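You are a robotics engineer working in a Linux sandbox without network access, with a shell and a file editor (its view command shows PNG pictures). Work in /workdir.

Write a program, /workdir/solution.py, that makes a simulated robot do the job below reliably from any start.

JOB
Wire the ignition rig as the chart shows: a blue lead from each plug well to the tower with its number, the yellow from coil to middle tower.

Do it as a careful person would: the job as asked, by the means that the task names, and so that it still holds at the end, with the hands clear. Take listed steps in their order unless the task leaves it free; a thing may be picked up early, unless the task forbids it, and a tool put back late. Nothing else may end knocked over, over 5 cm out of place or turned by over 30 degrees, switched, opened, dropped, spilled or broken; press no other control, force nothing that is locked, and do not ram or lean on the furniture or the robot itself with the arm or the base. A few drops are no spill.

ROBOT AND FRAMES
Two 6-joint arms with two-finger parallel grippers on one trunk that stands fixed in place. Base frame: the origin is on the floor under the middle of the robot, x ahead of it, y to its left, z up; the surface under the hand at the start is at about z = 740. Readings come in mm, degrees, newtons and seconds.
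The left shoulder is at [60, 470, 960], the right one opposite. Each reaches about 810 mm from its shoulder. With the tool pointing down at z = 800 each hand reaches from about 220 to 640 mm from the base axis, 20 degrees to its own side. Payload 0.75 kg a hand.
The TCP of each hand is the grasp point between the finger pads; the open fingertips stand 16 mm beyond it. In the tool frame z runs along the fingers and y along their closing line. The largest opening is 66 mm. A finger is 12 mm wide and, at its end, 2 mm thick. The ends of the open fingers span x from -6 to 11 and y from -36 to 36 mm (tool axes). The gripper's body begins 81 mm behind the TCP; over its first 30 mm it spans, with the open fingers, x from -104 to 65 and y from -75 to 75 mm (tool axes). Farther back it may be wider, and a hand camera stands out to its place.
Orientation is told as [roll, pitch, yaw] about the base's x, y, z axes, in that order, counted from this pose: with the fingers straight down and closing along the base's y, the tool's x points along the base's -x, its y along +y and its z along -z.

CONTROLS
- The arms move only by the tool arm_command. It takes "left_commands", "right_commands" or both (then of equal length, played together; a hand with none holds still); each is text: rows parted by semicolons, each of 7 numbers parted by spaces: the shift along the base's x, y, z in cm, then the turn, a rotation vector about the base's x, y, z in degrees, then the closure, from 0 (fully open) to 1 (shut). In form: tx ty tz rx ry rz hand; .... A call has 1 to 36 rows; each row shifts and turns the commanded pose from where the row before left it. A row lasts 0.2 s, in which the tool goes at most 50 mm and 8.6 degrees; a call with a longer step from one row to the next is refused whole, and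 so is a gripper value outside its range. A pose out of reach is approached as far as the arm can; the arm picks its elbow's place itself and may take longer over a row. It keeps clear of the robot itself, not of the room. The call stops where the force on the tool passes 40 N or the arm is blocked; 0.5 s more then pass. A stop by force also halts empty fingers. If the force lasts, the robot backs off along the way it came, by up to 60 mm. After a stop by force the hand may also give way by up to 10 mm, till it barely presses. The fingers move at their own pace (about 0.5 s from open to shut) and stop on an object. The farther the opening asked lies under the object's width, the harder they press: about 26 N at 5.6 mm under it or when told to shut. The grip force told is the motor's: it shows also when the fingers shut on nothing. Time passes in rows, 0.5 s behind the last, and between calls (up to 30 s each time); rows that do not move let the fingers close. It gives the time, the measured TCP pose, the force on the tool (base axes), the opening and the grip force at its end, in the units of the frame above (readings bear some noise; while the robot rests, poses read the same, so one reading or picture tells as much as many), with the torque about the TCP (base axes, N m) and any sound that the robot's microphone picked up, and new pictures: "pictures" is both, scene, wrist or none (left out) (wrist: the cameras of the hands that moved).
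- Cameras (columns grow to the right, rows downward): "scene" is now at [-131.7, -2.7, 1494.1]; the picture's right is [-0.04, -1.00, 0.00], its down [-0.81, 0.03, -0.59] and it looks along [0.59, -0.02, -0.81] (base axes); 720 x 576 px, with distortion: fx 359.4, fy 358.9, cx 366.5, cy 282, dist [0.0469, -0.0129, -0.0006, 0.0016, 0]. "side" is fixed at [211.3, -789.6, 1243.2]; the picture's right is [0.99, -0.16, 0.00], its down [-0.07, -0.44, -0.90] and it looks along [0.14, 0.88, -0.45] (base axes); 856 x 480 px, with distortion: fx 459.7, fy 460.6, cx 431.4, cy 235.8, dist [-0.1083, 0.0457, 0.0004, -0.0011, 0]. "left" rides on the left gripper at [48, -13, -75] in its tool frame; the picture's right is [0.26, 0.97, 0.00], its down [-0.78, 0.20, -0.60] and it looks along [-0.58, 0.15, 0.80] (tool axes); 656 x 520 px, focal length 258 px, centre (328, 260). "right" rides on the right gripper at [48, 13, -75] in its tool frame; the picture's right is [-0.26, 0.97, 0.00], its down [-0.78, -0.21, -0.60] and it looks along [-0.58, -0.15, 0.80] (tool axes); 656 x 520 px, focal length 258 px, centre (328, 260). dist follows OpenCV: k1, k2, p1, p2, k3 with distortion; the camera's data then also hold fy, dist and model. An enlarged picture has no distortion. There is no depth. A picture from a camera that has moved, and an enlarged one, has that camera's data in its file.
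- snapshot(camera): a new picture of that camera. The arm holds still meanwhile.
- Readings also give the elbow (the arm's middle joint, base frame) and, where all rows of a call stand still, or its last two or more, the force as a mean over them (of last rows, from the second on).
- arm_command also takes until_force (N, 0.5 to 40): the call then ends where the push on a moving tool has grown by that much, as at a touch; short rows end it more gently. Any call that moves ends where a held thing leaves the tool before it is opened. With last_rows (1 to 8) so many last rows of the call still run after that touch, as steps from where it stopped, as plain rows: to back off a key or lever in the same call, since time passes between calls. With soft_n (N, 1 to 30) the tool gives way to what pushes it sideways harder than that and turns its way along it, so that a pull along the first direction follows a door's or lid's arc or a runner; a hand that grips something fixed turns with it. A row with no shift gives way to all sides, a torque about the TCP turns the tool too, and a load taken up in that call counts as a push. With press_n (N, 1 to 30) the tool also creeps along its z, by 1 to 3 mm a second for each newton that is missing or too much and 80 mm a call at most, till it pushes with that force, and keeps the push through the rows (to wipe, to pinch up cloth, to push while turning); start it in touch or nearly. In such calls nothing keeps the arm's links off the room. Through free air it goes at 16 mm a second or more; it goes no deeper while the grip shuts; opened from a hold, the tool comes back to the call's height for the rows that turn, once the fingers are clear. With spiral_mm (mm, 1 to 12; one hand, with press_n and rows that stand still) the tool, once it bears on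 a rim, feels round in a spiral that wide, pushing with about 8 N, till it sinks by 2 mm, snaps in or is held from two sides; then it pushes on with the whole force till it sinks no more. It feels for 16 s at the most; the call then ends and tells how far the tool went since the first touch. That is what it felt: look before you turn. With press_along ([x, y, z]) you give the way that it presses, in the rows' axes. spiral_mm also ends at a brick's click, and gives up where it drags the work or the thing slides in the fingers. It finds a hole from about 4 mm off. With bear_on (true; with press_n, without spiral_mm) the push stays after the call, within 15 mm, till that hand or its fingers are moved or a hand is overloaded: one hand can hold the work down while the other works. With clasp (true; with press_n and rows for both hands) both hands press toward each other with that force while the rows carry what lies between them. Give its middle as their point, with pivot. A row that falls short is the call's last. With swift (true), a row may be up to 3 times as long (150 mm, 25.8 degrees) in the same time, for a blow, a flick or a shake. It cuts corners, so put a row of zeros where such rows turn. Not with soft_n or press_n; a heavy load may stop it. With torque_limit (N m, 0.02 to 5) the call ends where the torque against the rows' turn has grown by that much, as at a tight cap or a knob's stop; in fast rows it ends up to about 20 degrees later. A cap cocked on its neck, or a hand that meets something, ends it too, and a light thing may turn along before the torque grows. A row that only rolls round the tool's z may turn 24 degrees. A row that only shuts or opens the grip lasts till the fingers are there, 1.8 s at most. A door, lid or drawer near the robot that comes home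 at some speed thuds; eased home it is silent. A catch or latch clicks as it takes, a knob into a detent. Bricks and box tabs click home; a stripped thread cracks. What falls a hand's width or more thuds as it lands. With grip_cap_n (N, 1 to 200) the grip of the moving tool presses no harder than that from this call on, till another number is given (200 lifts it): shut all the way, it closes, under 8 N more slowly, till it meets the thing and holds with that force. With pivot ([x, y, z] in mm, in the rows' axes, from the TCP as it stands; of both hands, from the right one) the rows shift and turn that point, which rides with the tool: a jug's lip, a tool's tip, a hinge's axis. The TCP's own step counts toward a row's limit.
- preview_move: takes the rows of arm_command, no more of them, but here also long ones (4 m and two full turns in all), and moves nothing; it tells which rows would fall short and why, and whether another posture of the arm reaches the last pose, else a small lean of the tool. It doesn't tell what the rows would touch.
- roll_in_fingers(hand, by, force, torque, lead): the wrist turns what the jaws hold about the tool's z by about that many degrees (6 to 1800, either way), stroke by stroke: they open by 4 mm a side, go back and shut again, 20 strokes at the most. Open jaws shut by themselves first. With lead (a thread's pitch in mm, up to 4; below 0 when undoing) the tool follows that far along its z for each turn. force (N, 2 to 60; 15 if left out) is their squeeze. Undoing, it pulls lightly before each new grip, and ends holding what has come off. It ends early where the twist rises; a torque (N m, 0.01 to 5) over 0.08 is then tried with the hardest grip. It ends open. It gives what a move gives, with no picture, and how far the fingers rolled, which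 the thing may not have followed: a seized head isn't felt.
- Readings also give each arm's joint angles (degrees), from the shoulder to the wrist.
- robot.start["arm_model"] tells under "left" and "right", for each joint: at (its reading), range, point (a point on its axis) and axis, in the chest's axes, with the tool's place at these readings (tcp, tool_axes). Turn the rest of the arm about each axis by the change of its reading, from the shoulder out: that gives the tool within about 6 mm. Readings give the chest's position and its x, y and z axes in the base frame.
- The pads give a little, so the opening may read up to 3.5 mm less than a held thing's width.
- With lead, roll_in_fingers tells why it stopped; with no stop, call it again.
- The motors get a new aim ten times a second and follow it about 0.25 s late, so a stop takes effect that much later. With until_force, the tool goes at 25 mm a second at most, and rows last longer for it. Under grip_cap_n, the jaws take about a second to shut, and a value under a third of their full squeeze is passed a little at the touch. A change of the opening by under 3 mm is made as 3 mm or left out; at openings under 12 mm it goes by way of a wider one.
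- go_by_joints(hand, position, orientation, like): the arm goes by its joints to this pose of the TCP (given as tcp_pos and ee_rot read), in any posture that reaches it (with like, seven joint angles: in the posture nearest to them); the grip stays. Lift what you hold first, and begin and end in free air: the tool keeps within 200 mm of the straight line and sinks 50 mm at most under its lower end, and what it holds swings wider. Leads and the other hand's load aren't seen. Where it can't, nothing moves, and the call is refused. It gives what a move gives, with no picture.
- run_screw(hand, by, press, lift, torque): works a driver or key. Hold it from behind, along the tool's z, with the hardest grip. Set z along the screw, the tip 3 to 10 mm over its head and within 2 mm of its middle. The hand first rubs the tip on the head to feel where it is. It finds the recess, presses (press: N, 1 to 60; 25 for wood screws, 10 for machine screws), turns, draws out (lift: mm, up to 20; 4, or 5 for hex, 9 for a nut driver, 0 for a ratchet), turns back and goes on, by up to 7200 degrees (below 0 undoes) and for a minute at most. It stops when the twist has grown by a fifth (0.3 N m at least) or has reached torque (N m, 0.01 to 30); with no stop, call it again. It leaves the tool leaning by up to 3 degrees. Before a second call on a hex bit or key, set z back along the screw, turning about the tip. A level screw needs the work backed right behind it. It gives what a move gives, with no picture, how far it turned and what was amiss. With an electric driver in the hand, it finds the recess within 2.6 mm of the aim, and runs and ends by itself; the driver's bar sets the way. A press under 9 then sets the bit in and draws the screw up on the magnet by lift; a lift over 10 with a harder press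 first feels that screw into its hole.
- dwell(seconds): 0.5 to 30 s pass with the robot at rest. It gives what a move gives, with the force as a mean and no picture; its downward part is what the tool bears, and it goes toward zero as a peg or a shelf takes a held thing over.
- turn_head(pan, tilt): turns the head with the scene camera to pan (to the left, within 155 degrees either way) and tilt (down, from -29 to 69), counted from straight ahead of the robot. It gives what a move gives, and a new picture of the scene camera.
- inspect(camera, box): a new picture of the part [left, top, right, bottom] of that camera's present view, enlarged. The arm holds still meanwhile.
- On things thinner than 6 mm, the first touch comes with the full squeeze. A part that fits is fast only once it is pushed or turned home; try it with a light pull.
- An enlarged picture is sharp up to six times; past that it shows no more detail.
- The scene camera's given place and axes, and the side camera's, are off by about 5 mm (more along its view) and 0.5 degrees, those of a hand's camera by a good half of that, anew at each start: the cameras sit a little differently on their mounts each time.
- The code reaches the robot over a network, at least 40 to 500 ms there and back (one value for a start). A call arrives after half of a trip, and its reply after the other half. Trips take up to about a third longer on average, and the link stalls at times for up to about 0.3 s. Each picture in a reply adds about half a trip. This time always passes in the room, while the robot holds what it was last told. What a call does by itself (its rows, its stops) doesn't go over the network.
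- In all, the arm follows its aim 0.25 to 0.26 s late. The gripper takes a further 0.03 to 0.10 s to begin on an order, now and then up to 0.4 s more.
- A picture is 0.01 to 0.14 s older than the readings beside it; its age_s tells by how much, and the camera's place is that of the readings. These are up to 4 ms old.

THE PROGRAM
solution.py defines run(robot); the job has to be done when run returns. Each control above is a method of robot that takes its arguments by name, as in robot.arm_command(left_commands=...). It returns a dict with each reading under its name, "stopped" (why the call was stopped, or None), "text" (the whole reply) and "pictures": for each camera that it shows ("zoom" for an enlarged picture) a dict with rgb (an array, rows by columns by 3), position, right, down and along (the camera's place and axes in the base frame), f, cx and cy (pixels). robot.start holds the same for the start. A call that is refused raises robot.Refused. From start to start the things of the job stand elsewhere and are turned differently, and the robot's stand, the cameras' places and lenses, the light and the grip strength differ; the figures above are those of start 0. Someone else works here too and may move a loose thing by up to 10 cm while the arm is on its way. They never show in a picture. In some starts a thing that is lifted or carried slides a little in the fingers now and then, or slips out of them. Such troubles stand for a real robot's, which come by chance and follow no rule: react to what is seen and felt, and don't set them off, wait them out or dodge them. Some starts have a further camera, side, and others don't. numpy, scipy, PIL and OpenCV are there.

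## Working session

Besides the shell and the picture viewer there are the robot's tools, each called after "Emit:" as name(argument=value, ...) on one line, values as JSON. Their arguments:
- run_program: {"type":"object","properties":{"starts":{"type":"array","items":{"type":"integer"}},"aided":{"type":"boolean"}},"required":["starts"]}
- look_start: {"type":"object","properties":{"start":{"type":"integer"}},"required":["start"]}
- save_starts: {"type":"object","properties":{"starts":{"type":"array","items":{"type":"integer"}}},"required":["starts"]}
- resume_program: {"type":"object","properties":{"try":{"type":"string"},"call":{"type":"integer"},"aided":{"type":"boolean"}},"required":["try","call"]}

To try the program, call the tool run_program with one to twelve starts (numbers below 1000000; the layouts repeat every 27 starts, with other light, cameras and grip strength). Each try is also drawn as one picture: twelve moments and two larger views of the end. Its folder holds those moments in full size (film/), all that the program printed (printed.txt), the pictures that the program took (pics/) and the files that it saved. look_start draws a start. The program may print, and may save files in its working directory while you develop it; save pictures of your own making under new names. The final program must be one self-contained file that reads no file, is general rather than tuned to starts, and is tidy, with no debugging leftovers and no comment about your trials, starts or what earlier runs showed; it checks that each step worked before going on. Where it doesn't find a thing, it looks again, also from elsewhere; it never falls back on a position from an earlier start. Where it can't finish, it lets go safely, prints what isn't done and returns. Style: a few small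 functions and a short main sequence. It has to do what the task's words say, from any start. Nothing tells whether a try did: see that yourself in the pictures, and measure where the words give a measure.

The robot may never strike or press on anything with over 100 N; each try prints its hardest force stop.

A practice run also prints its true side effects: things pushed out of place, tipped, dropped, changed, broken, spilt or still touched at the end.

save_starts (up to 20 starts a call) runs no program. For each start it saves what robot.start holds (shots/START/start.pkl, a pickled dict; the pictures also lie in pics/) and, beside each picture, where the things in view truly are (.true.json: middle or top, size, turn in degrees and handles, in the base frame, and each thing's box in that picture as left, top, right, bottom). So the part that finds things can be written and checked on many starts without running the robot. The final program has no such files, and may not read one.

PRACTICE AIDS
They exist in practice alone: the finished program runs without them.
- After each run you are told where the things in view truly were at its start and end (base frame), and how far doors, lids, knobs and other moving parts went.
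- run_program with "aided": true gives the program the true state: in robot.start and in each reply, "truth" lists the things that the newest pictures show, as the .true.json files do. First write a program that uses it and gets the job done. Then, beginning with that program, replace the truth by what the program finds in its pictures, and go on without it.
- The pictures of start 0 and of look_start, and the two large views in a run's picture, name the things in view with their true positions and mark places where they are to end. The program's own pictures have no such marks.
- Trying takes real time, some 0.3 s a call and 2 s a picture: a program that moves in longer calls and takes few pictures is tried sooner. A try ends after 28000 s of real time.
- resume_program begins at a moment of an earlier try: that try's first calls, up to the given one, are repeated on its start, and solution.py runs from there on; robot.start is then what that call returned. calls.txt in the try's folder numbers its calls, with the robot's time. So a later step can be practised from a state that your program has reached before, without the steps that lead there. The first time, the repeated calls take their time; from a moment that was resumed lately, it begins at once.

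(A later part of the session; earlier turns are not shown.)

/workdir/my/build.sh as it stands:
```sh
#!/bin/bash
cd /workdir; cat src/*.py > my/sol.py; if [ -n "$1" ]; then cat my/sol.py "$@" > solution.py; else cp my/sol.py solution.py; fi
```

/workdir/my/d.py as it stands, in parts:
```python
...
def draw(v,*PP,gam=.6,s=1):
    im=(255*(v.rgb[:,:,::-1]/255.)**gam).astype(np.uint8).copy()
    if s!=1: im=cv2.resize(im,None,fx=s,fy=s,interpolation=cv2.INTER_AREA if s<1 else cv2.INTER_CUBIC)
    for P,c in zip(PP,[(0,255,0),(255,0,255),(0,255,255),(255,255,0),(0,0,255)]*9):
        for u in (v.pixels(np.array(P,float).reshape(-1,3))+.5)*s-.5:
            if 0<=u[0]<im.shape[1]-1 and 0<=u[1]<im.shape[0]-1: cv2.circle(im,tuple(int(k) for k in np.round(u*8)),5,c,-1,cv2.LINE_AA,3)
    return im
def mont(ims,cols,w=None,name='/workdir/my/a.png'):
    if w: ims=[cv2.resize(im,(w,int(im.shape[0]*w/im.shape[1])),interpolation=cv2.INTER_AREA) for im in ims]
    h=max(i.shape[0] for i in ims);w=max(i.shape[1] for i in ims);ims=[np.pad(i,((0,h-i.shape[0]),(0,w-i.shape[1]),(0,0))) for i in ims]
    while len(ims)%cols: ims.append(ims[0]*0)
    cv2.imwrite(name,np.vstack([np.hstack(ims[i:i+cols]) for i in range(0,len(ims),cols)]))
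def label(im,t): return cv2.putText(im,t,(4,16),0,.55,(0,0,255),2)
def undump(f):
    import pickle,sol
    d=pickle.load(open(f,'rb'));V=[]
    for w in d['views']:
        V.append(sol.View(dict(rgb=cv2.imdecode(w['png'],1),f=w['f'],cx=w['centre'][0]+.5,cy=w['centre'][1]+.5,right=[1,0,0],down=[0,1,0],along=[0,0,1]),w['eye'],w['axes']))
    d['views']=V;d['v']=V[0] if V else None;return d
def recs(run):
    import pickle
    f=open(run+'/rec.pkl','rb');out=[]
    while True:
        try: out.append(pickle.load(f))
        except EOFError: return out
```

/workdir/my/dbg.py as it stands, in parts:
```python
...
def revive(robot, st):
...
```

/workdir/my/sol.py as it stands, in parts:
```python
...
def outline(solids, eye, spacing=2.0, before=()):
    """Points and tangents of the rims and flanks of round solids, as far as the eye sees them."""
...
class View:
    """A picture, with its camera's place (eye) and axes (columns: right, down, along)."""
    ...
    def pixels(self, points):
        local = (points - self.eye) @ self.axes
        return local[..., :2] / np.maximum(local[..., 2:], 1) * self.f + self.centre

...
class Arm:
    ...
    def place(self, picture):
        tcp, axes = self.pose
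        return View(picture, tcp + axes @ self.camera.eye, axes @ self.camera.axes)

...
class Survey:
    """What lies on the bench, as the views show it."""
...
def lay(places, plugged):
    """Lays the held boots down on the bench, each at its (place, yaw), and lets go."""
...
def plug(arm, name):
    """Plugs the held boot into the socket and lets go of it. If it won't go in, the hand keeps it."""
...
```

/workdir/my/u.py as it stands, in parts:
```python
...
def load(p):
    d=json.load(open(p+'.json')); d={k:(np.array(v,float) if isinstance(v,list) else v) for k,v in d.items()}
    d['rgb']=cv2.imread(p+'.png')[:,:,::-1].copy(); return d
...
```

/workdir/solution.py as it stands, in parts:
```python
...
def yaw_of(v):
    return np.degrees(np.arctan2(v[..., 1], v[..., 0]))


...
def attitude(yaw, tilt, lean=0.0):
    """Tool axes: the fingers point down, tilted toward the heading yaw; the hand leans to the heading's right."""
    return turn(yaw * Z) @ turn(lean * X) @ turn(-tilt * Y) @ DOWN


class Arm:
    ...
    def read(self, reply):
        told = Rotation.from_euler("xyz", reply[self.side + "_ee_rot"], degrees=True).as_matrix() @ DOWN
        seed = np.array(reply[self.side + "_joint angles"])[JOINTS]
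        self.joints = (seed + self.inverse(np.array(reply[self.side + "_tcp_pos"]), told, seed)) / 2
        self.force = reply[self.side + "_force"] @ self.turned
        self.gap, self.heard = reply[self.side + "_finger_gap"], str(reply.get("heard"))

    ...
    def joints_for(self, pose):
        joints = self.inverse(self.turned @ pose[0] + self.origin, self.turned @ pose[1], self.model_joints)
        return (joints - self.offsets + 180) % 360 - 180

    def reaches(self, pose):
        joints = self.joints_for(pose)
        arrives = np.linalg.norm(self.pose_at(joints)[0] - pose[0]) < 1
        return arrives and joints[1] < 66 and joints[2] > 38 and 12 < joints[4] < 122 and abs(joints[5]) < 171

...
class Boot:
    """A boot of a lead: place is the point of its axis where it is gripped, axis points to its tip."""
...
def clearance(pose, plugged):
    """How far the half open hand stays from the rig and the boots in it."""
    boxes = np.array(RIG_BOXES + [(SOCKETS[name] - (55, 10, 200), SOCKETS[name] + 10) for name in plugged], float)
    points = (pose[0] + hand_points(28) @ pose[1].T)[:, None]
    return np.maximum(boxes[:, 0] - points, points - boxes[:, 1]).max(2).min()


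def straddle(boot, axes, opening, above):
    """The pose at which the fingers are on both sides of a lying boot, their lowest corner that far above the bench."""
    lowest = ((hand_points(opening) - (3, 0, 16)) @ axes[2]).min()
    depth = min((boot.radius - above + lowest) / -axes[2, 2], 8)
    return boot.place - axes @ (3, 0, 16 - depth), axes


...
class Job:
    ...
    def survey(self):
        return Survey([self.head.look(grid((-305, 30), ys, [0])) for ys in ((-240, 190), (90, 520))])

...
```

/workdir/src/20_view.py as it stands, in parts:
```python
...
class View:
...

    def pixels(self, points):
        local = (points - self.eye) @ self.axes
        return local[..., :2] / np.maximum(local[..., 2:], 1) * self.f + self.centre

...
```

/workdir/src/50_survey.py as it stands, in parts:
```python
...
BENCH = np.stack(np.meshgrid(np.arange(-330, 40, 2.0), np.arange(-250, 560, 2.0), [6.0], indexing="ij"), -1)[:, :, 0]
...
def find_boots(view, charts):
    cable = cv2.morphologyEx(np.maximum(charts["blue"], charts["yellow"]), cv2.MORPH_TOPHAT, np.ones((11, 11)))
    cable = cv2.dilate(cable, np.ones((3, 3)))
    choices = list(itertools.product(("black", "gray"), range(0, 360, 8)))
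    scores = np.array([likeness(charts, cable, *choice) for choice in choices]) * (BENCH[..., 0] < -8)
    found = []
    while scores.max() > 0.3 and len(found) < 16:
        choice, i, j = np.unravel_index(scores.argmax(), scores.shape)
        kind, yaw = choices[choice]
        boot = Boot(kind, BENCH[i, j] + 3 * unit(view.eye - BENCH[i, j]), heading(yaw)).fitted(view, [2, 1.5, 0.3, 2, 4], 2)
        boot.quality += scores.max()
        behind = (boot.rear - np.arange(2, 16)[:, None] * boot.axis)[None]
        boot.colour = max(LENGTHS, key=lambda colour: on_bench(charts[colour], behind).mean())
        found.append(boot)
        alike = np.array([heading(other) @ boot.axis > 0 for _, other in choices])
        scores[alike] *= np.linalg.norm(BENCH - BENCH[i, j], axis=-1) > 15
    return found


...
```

View /workdir/my/b.png

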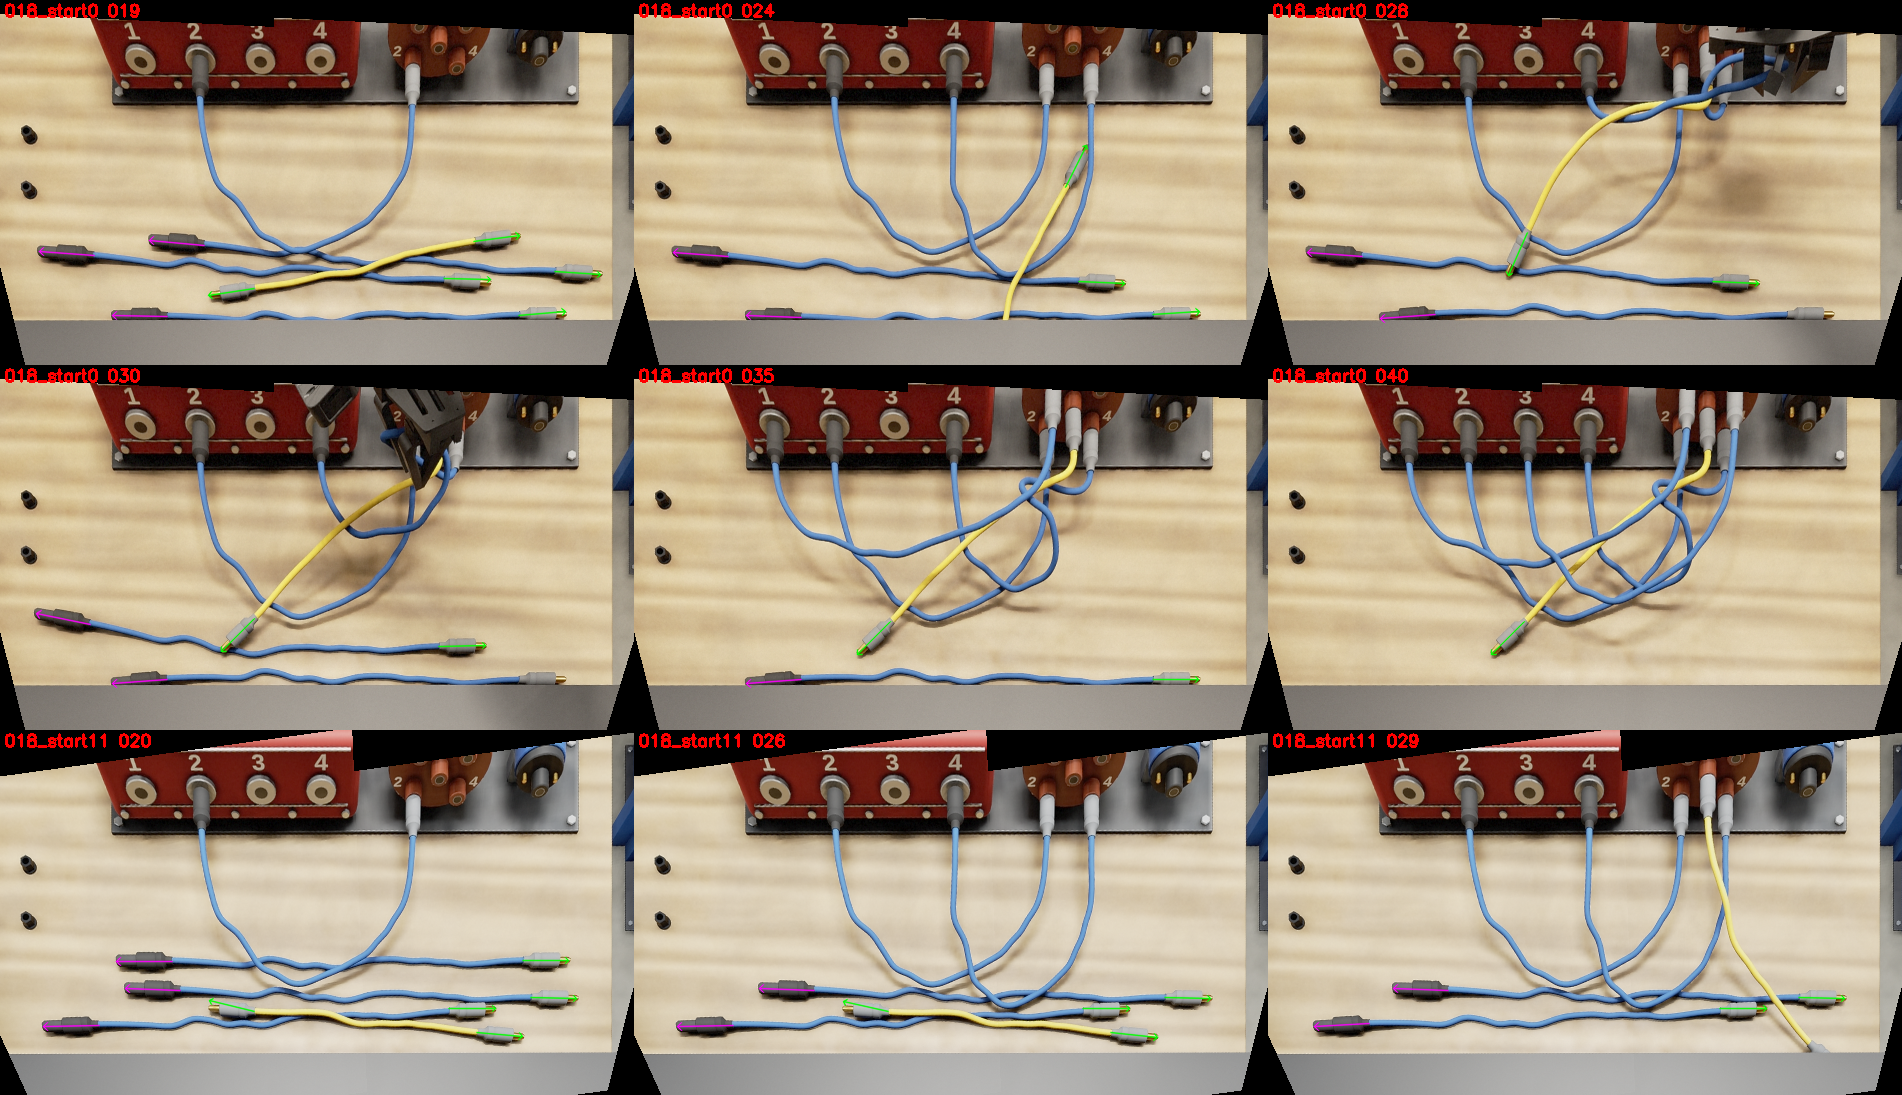

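View /workdir/my/a.png

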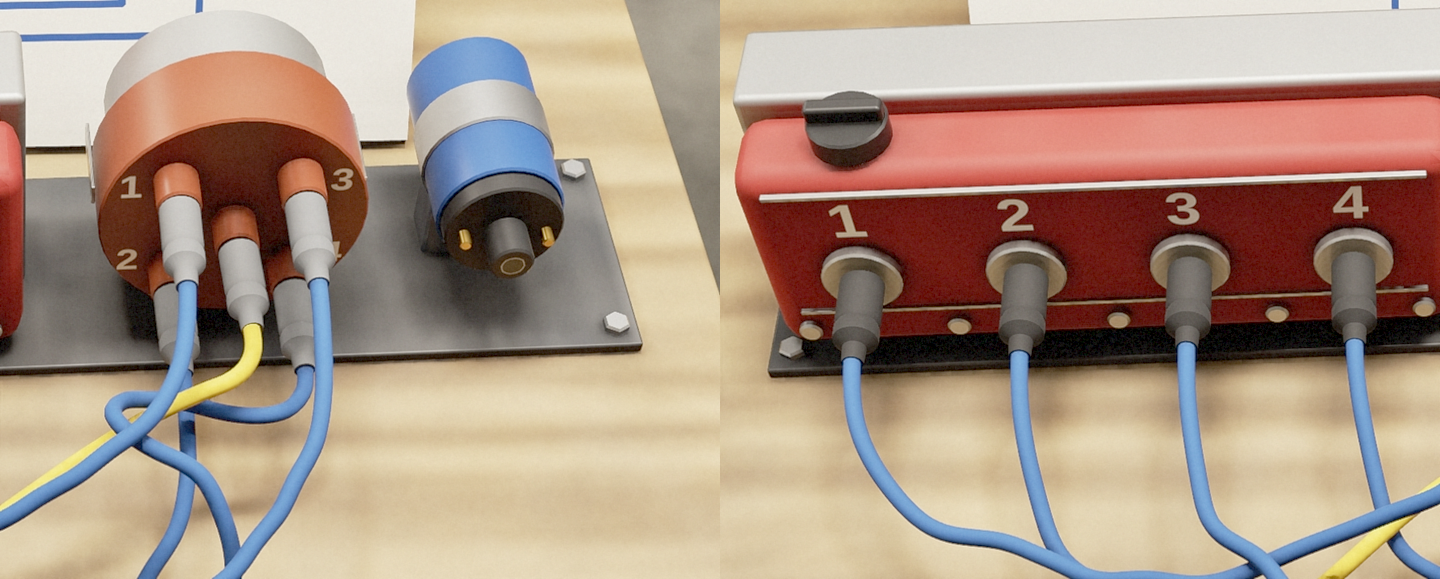

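```bash
cd /workdir && ls runs/018_start3 | head -20; grep -v '^   \.\|^  pu\|^view\|^offsets\|^mount' runs/018_start3/log.txt | tail; my/build.sh my/dbg.py; cat > my/t17.py <<'E'
import sys,os;sys.path.insert(0,'/workdir/my');os.chdir('/tmp')
from d import *
exec(open('/workdir/solution.py').read())
r=recs('/workdir/runs/018_start3')[-1]
L,R=revive(None,r['st'])
import glob
d=undump(sorted(glob.glob('/workdir/runs/018_start3/*survey.pkl'))[-1])
for b in d['boots']:
    print(b['kind'],b['colour'],b['place'],yaw_of(b['axis']))
b=min([b for b in d['boots'] if b['colour']=='yellow'],key=lambda b:b['place'][1])
B=Boot('gray',b['place'],b['axis'])
for tilt in (20,12):
  for lean in range(-35,36,10):
    pose=straddle(B,attitude(yaw_of(B.axis),tilt,lean),20,0)
    print(tilt,lean,'%.1f'%clearance(pose,set()),R.reaches(pose),R.joints_for(pose))
E
python3 my/t17.py
```

```text
001_cal.pkl
002_cal.pkl
003_cal.pkl
004_cal.pkl
005_cal.pkl
006_cal.pkl
007_cal.pkl
008_cal.pkl
009_cal.pkl
010_cal.pkl
011_survey.pkl
012_take.pkl
calls.txt
film
film.png
log.txt
pics
printed.txt
rec.pkl
solution.py
head [ 494.5 -138.3  740.9] [ 0.   0.  -0.6] 0.45
stage [-234.  240.    0.] [-230.  -80.    0.] [16.] [16.]
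take 12 left gray [-41.7 195.7   9.3] off [-5.8  0.4  0.9] yaw 92 q 0.31 [0.41, 0.22, -0.89]
held [ 7.1 -0.  14.1] 10.10
gray blue [-157.2 -122.3    8.4] -89.74806124565002
gray yellow [ -20.  -136.1    8.3] -75.27469341992818
gray blue [-107.6 -151.4    8.4] -89.40471343000955
gray blue [-201.6 -110.     8.4] -89.23898219199913
gray yellow [-35.9 195.3   8.4] 84.3736985279962
gray blue [-253.7 -136.7    8.5] -84.81128065196754
black blue [-261.4  353.9    8.6] 89.58001993930176
black blue [ -79.5 -247.7    8.2] -177.19587876562017
black blue [-156.4  367.9    8.5] 88.99290186400209
black blue [-106.2  339.2    8.3] 88.58754190781869
black blue [-205.   380.2    8.5] 89.74958468249415
20 -35 -18.3 False [ 31.7  72.7  33.2 -12.6 112.1  99. ]
20 -25 -20.1 True [ 32.6  60.9  54.2 -13.8  94.1 104.6]
20 -15 -22.4 True [ 33.6  52.8  68.6 -16.3  79.1 110.5]
20 -5 -25.2 True [ 34.8  46.6  80.5 -20.6  65.5 117.8]
20 5 -24.4 True [ 36.2  41.7  90.6 -27.4  53.1 127.7]
20 15 -14.8 True [ 37.9  38.   99.5 -38.5  42.6 142.2]
20 25 -2.9 True [ 39.8  35.9 107.3 -56.3  35.3 163.7]
20 35 7.5 True [  41.9   35.5  113.8  -79.9   33.6 -168.7]
12 -35 -26.3 False [ 28.9  70.3  37.   -5.9 109.   99.3]
12 -25 -28.4 True [ 29.6  58.9  56.9  -7.4  91.  102.5]
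12 -15 -29.5 True [ 30.5  50.8  71.3  -9.6  75.4 106.4]
12 -5 -27.0 True [ 31.6  44.4  83.2 -13.3  60.8 111.7]
12 5 -24.5 True [ 32.9  39.4  93.6 -19.4  47.1 119.7]
12 15 -15.2 True [ 34.4  35.6 102.8 -30.8  34.7 133.2]
12 25 -5.2 True [ 36.2  33.3 110.9 -53.6  25.3 158.5]
12 35 6.7 True [  38.1   33.   117.8  -89.6   23.7 -162.5]
```

```bash
cd /workdir && cat > my/t18.py <<'E'
# crops of survey boots with outlines
import sys;sys.path.insert(0,'/workdir/my')
from d import *;import sol;from sol import *
sol.dump=lambda *a,**k:0;sol.log=print
ims=[]
for f in sys.argv[1:]:
    d=undump(f);S=Survey(d['views'])
    for b in S.boots:
        v=min(d['views'],key=lambda v:np.abs(v.pixels(b.place)-np.array(v.rgb.shape[1::-1])/2).max())
        im=draw(v,outline([b.solid],v.eye,3)[0],s=2);u=(v.pixels(b.place)*2).astype(int)
        im=np.pad(im,((200,200),(200,200),(0,0)))[u[1]+130:u[1]+270,u[0]+60:u[0]+340].copy()
        ims.append(label(im,'%d %d %d %.2f'%(*b.place[:2],yaw_of(b.axis),b.quality)))
mont(ims,6)
E
python3 my/t18.py runs/018_start3/011_survey.pkl runs/018_start11/020_survey.pkl; python3 - <<'E'
import pickle
s=pickle.load(open('/workdir/shots/3/start.pkl','rb'))
print(s['arm_model']['right']['range'])
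E
```

```text
[[-175.0, 175.0], [-104.0, 70.0], [0.0, 0.0], [2.0, 178.0], [-175.0, 175.0], [-105.0, 126.0], [-175.0, 175.0]]
```

View /workdir/my/a.png

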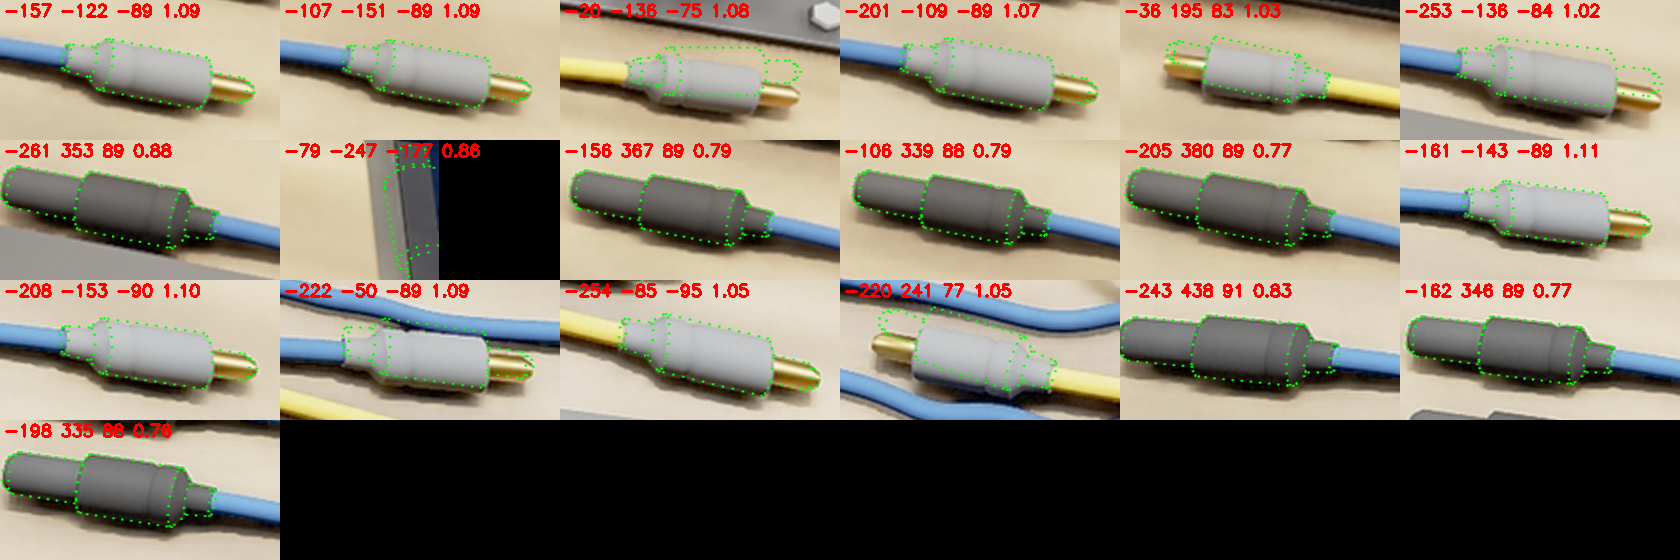

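```bash
cd /workdir && python3 - <<'E'
import re
s=open('src/50_survey.py').read()
s=s.replace("""    found = []
    while scores.max() > 0.3""","""    found, view = [], view.vivid()
    while scores.max() > 0.3""")
s=s.replace("* (BENCH[..., 0] < -8)","* (BENCH[..., 0] < -8) * (BENCH[..., 1] > -236)")
open('src/50_survey.py','w').write(s)
s=open('src/20_view.py').read()
s=s.replace('''    def pixels(self, points):''','''    def vivid(self):
        """The same view with its colours raised over its shading."""
        view = copy.copy(self)
        view.rgb, view.fields = 2 * self.rgb - 1.6 * self.rgb.mean(2, keepdims=True), {}
        return view

    def pixels(self, points):''')
open('src/20_view.py','w').write(s)
E
my/build.sh my/dbg.py; python3 my/t18.py runs/018_start3/011_survey.pkl runs/018_start11/020_survey.pkl runs/018_start0/011_survey.pkl
```

```text
(no output)
```

View /workdir/my/a.png

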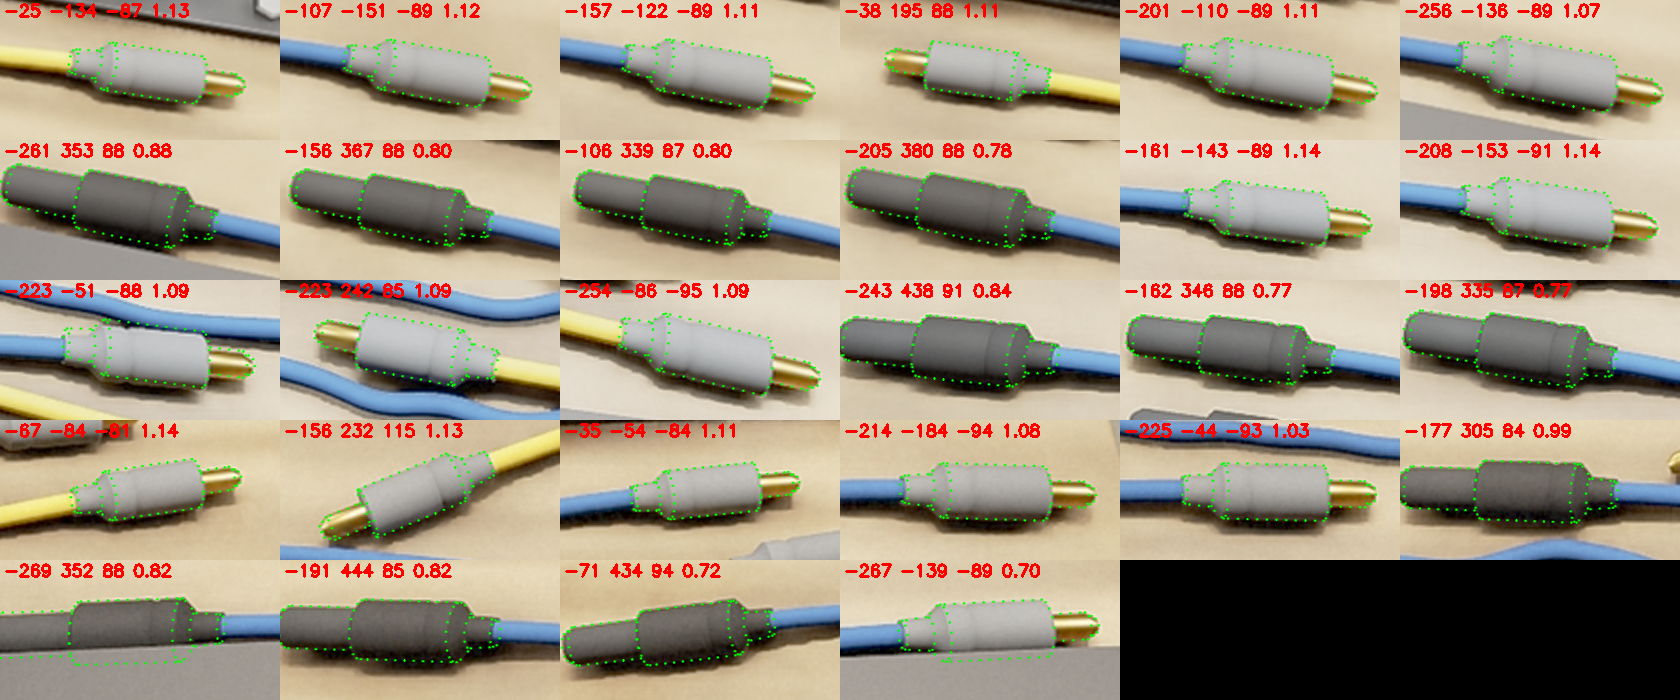

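```bash
cd /workdir
grep -h '^held' runs/01[4-8]*/log.txt | awk '{print $NF}' | tr '\n' ' '; echo; grep -h doubts runs/01[4-8]*/log.txt | head -20; python3 - <<'E'
import sys;sys.path.insert(0,'/workdir/my')
from d import *
mont([cv2.imread('/workdir/start0/pics/000_%s.png'%n) for n in ('left','right')],2)
E
```

```text
9.90 9.90 11.20 10.00 11.20 10.00 0.00 10.50 10.30 11.90 10.50 12.20 10.50 10.50 11.60 10.50 11.90 10.30 9.90 9.90 11.20 9.90 11.20 9.90 10.50 10.10 
doubts [[23.9, 26.1, 22.8, 4.2], [6.3, 17.3, 2.7, 23.5], [2.3, 10.0, 7.7, 20.0], [12.8, 2.3, 18.6, 18.3]]
doubts [[23.8, 23.1, 4.3], [2.4, 4.0, 19.8], [3.8, 2.6, 23.4], [86.1, 91.1, 73.9]]
doubts [[4.4, 43.8, 32.0, 11.6], [16.3, 49.1, 24.6, 3.8], [30.3, 35.3, 4.3, 23.4], [44.1, 2.6, 32.3, 47.9]]
doubts [[4.2, 32.2, 18.1], [30.3, 4.3, 23.4], [15.8, 24.4, 3.7]]
doubts [[3.5], [23.7]]
doubts [[2.3]]
doubts [[24.5, 26.5, 23.5, 4.7], [6.7, 17.4, 2.4, 23.2], [12.6, 2.2, 18.5, 18.0], [2.3, 9.8, 7.3, 19.9]]
doubts [[24.4, 23.3, 4.6], [2.4, 5.5, 20.3], [4.1, 2.3, 23.1]]
```

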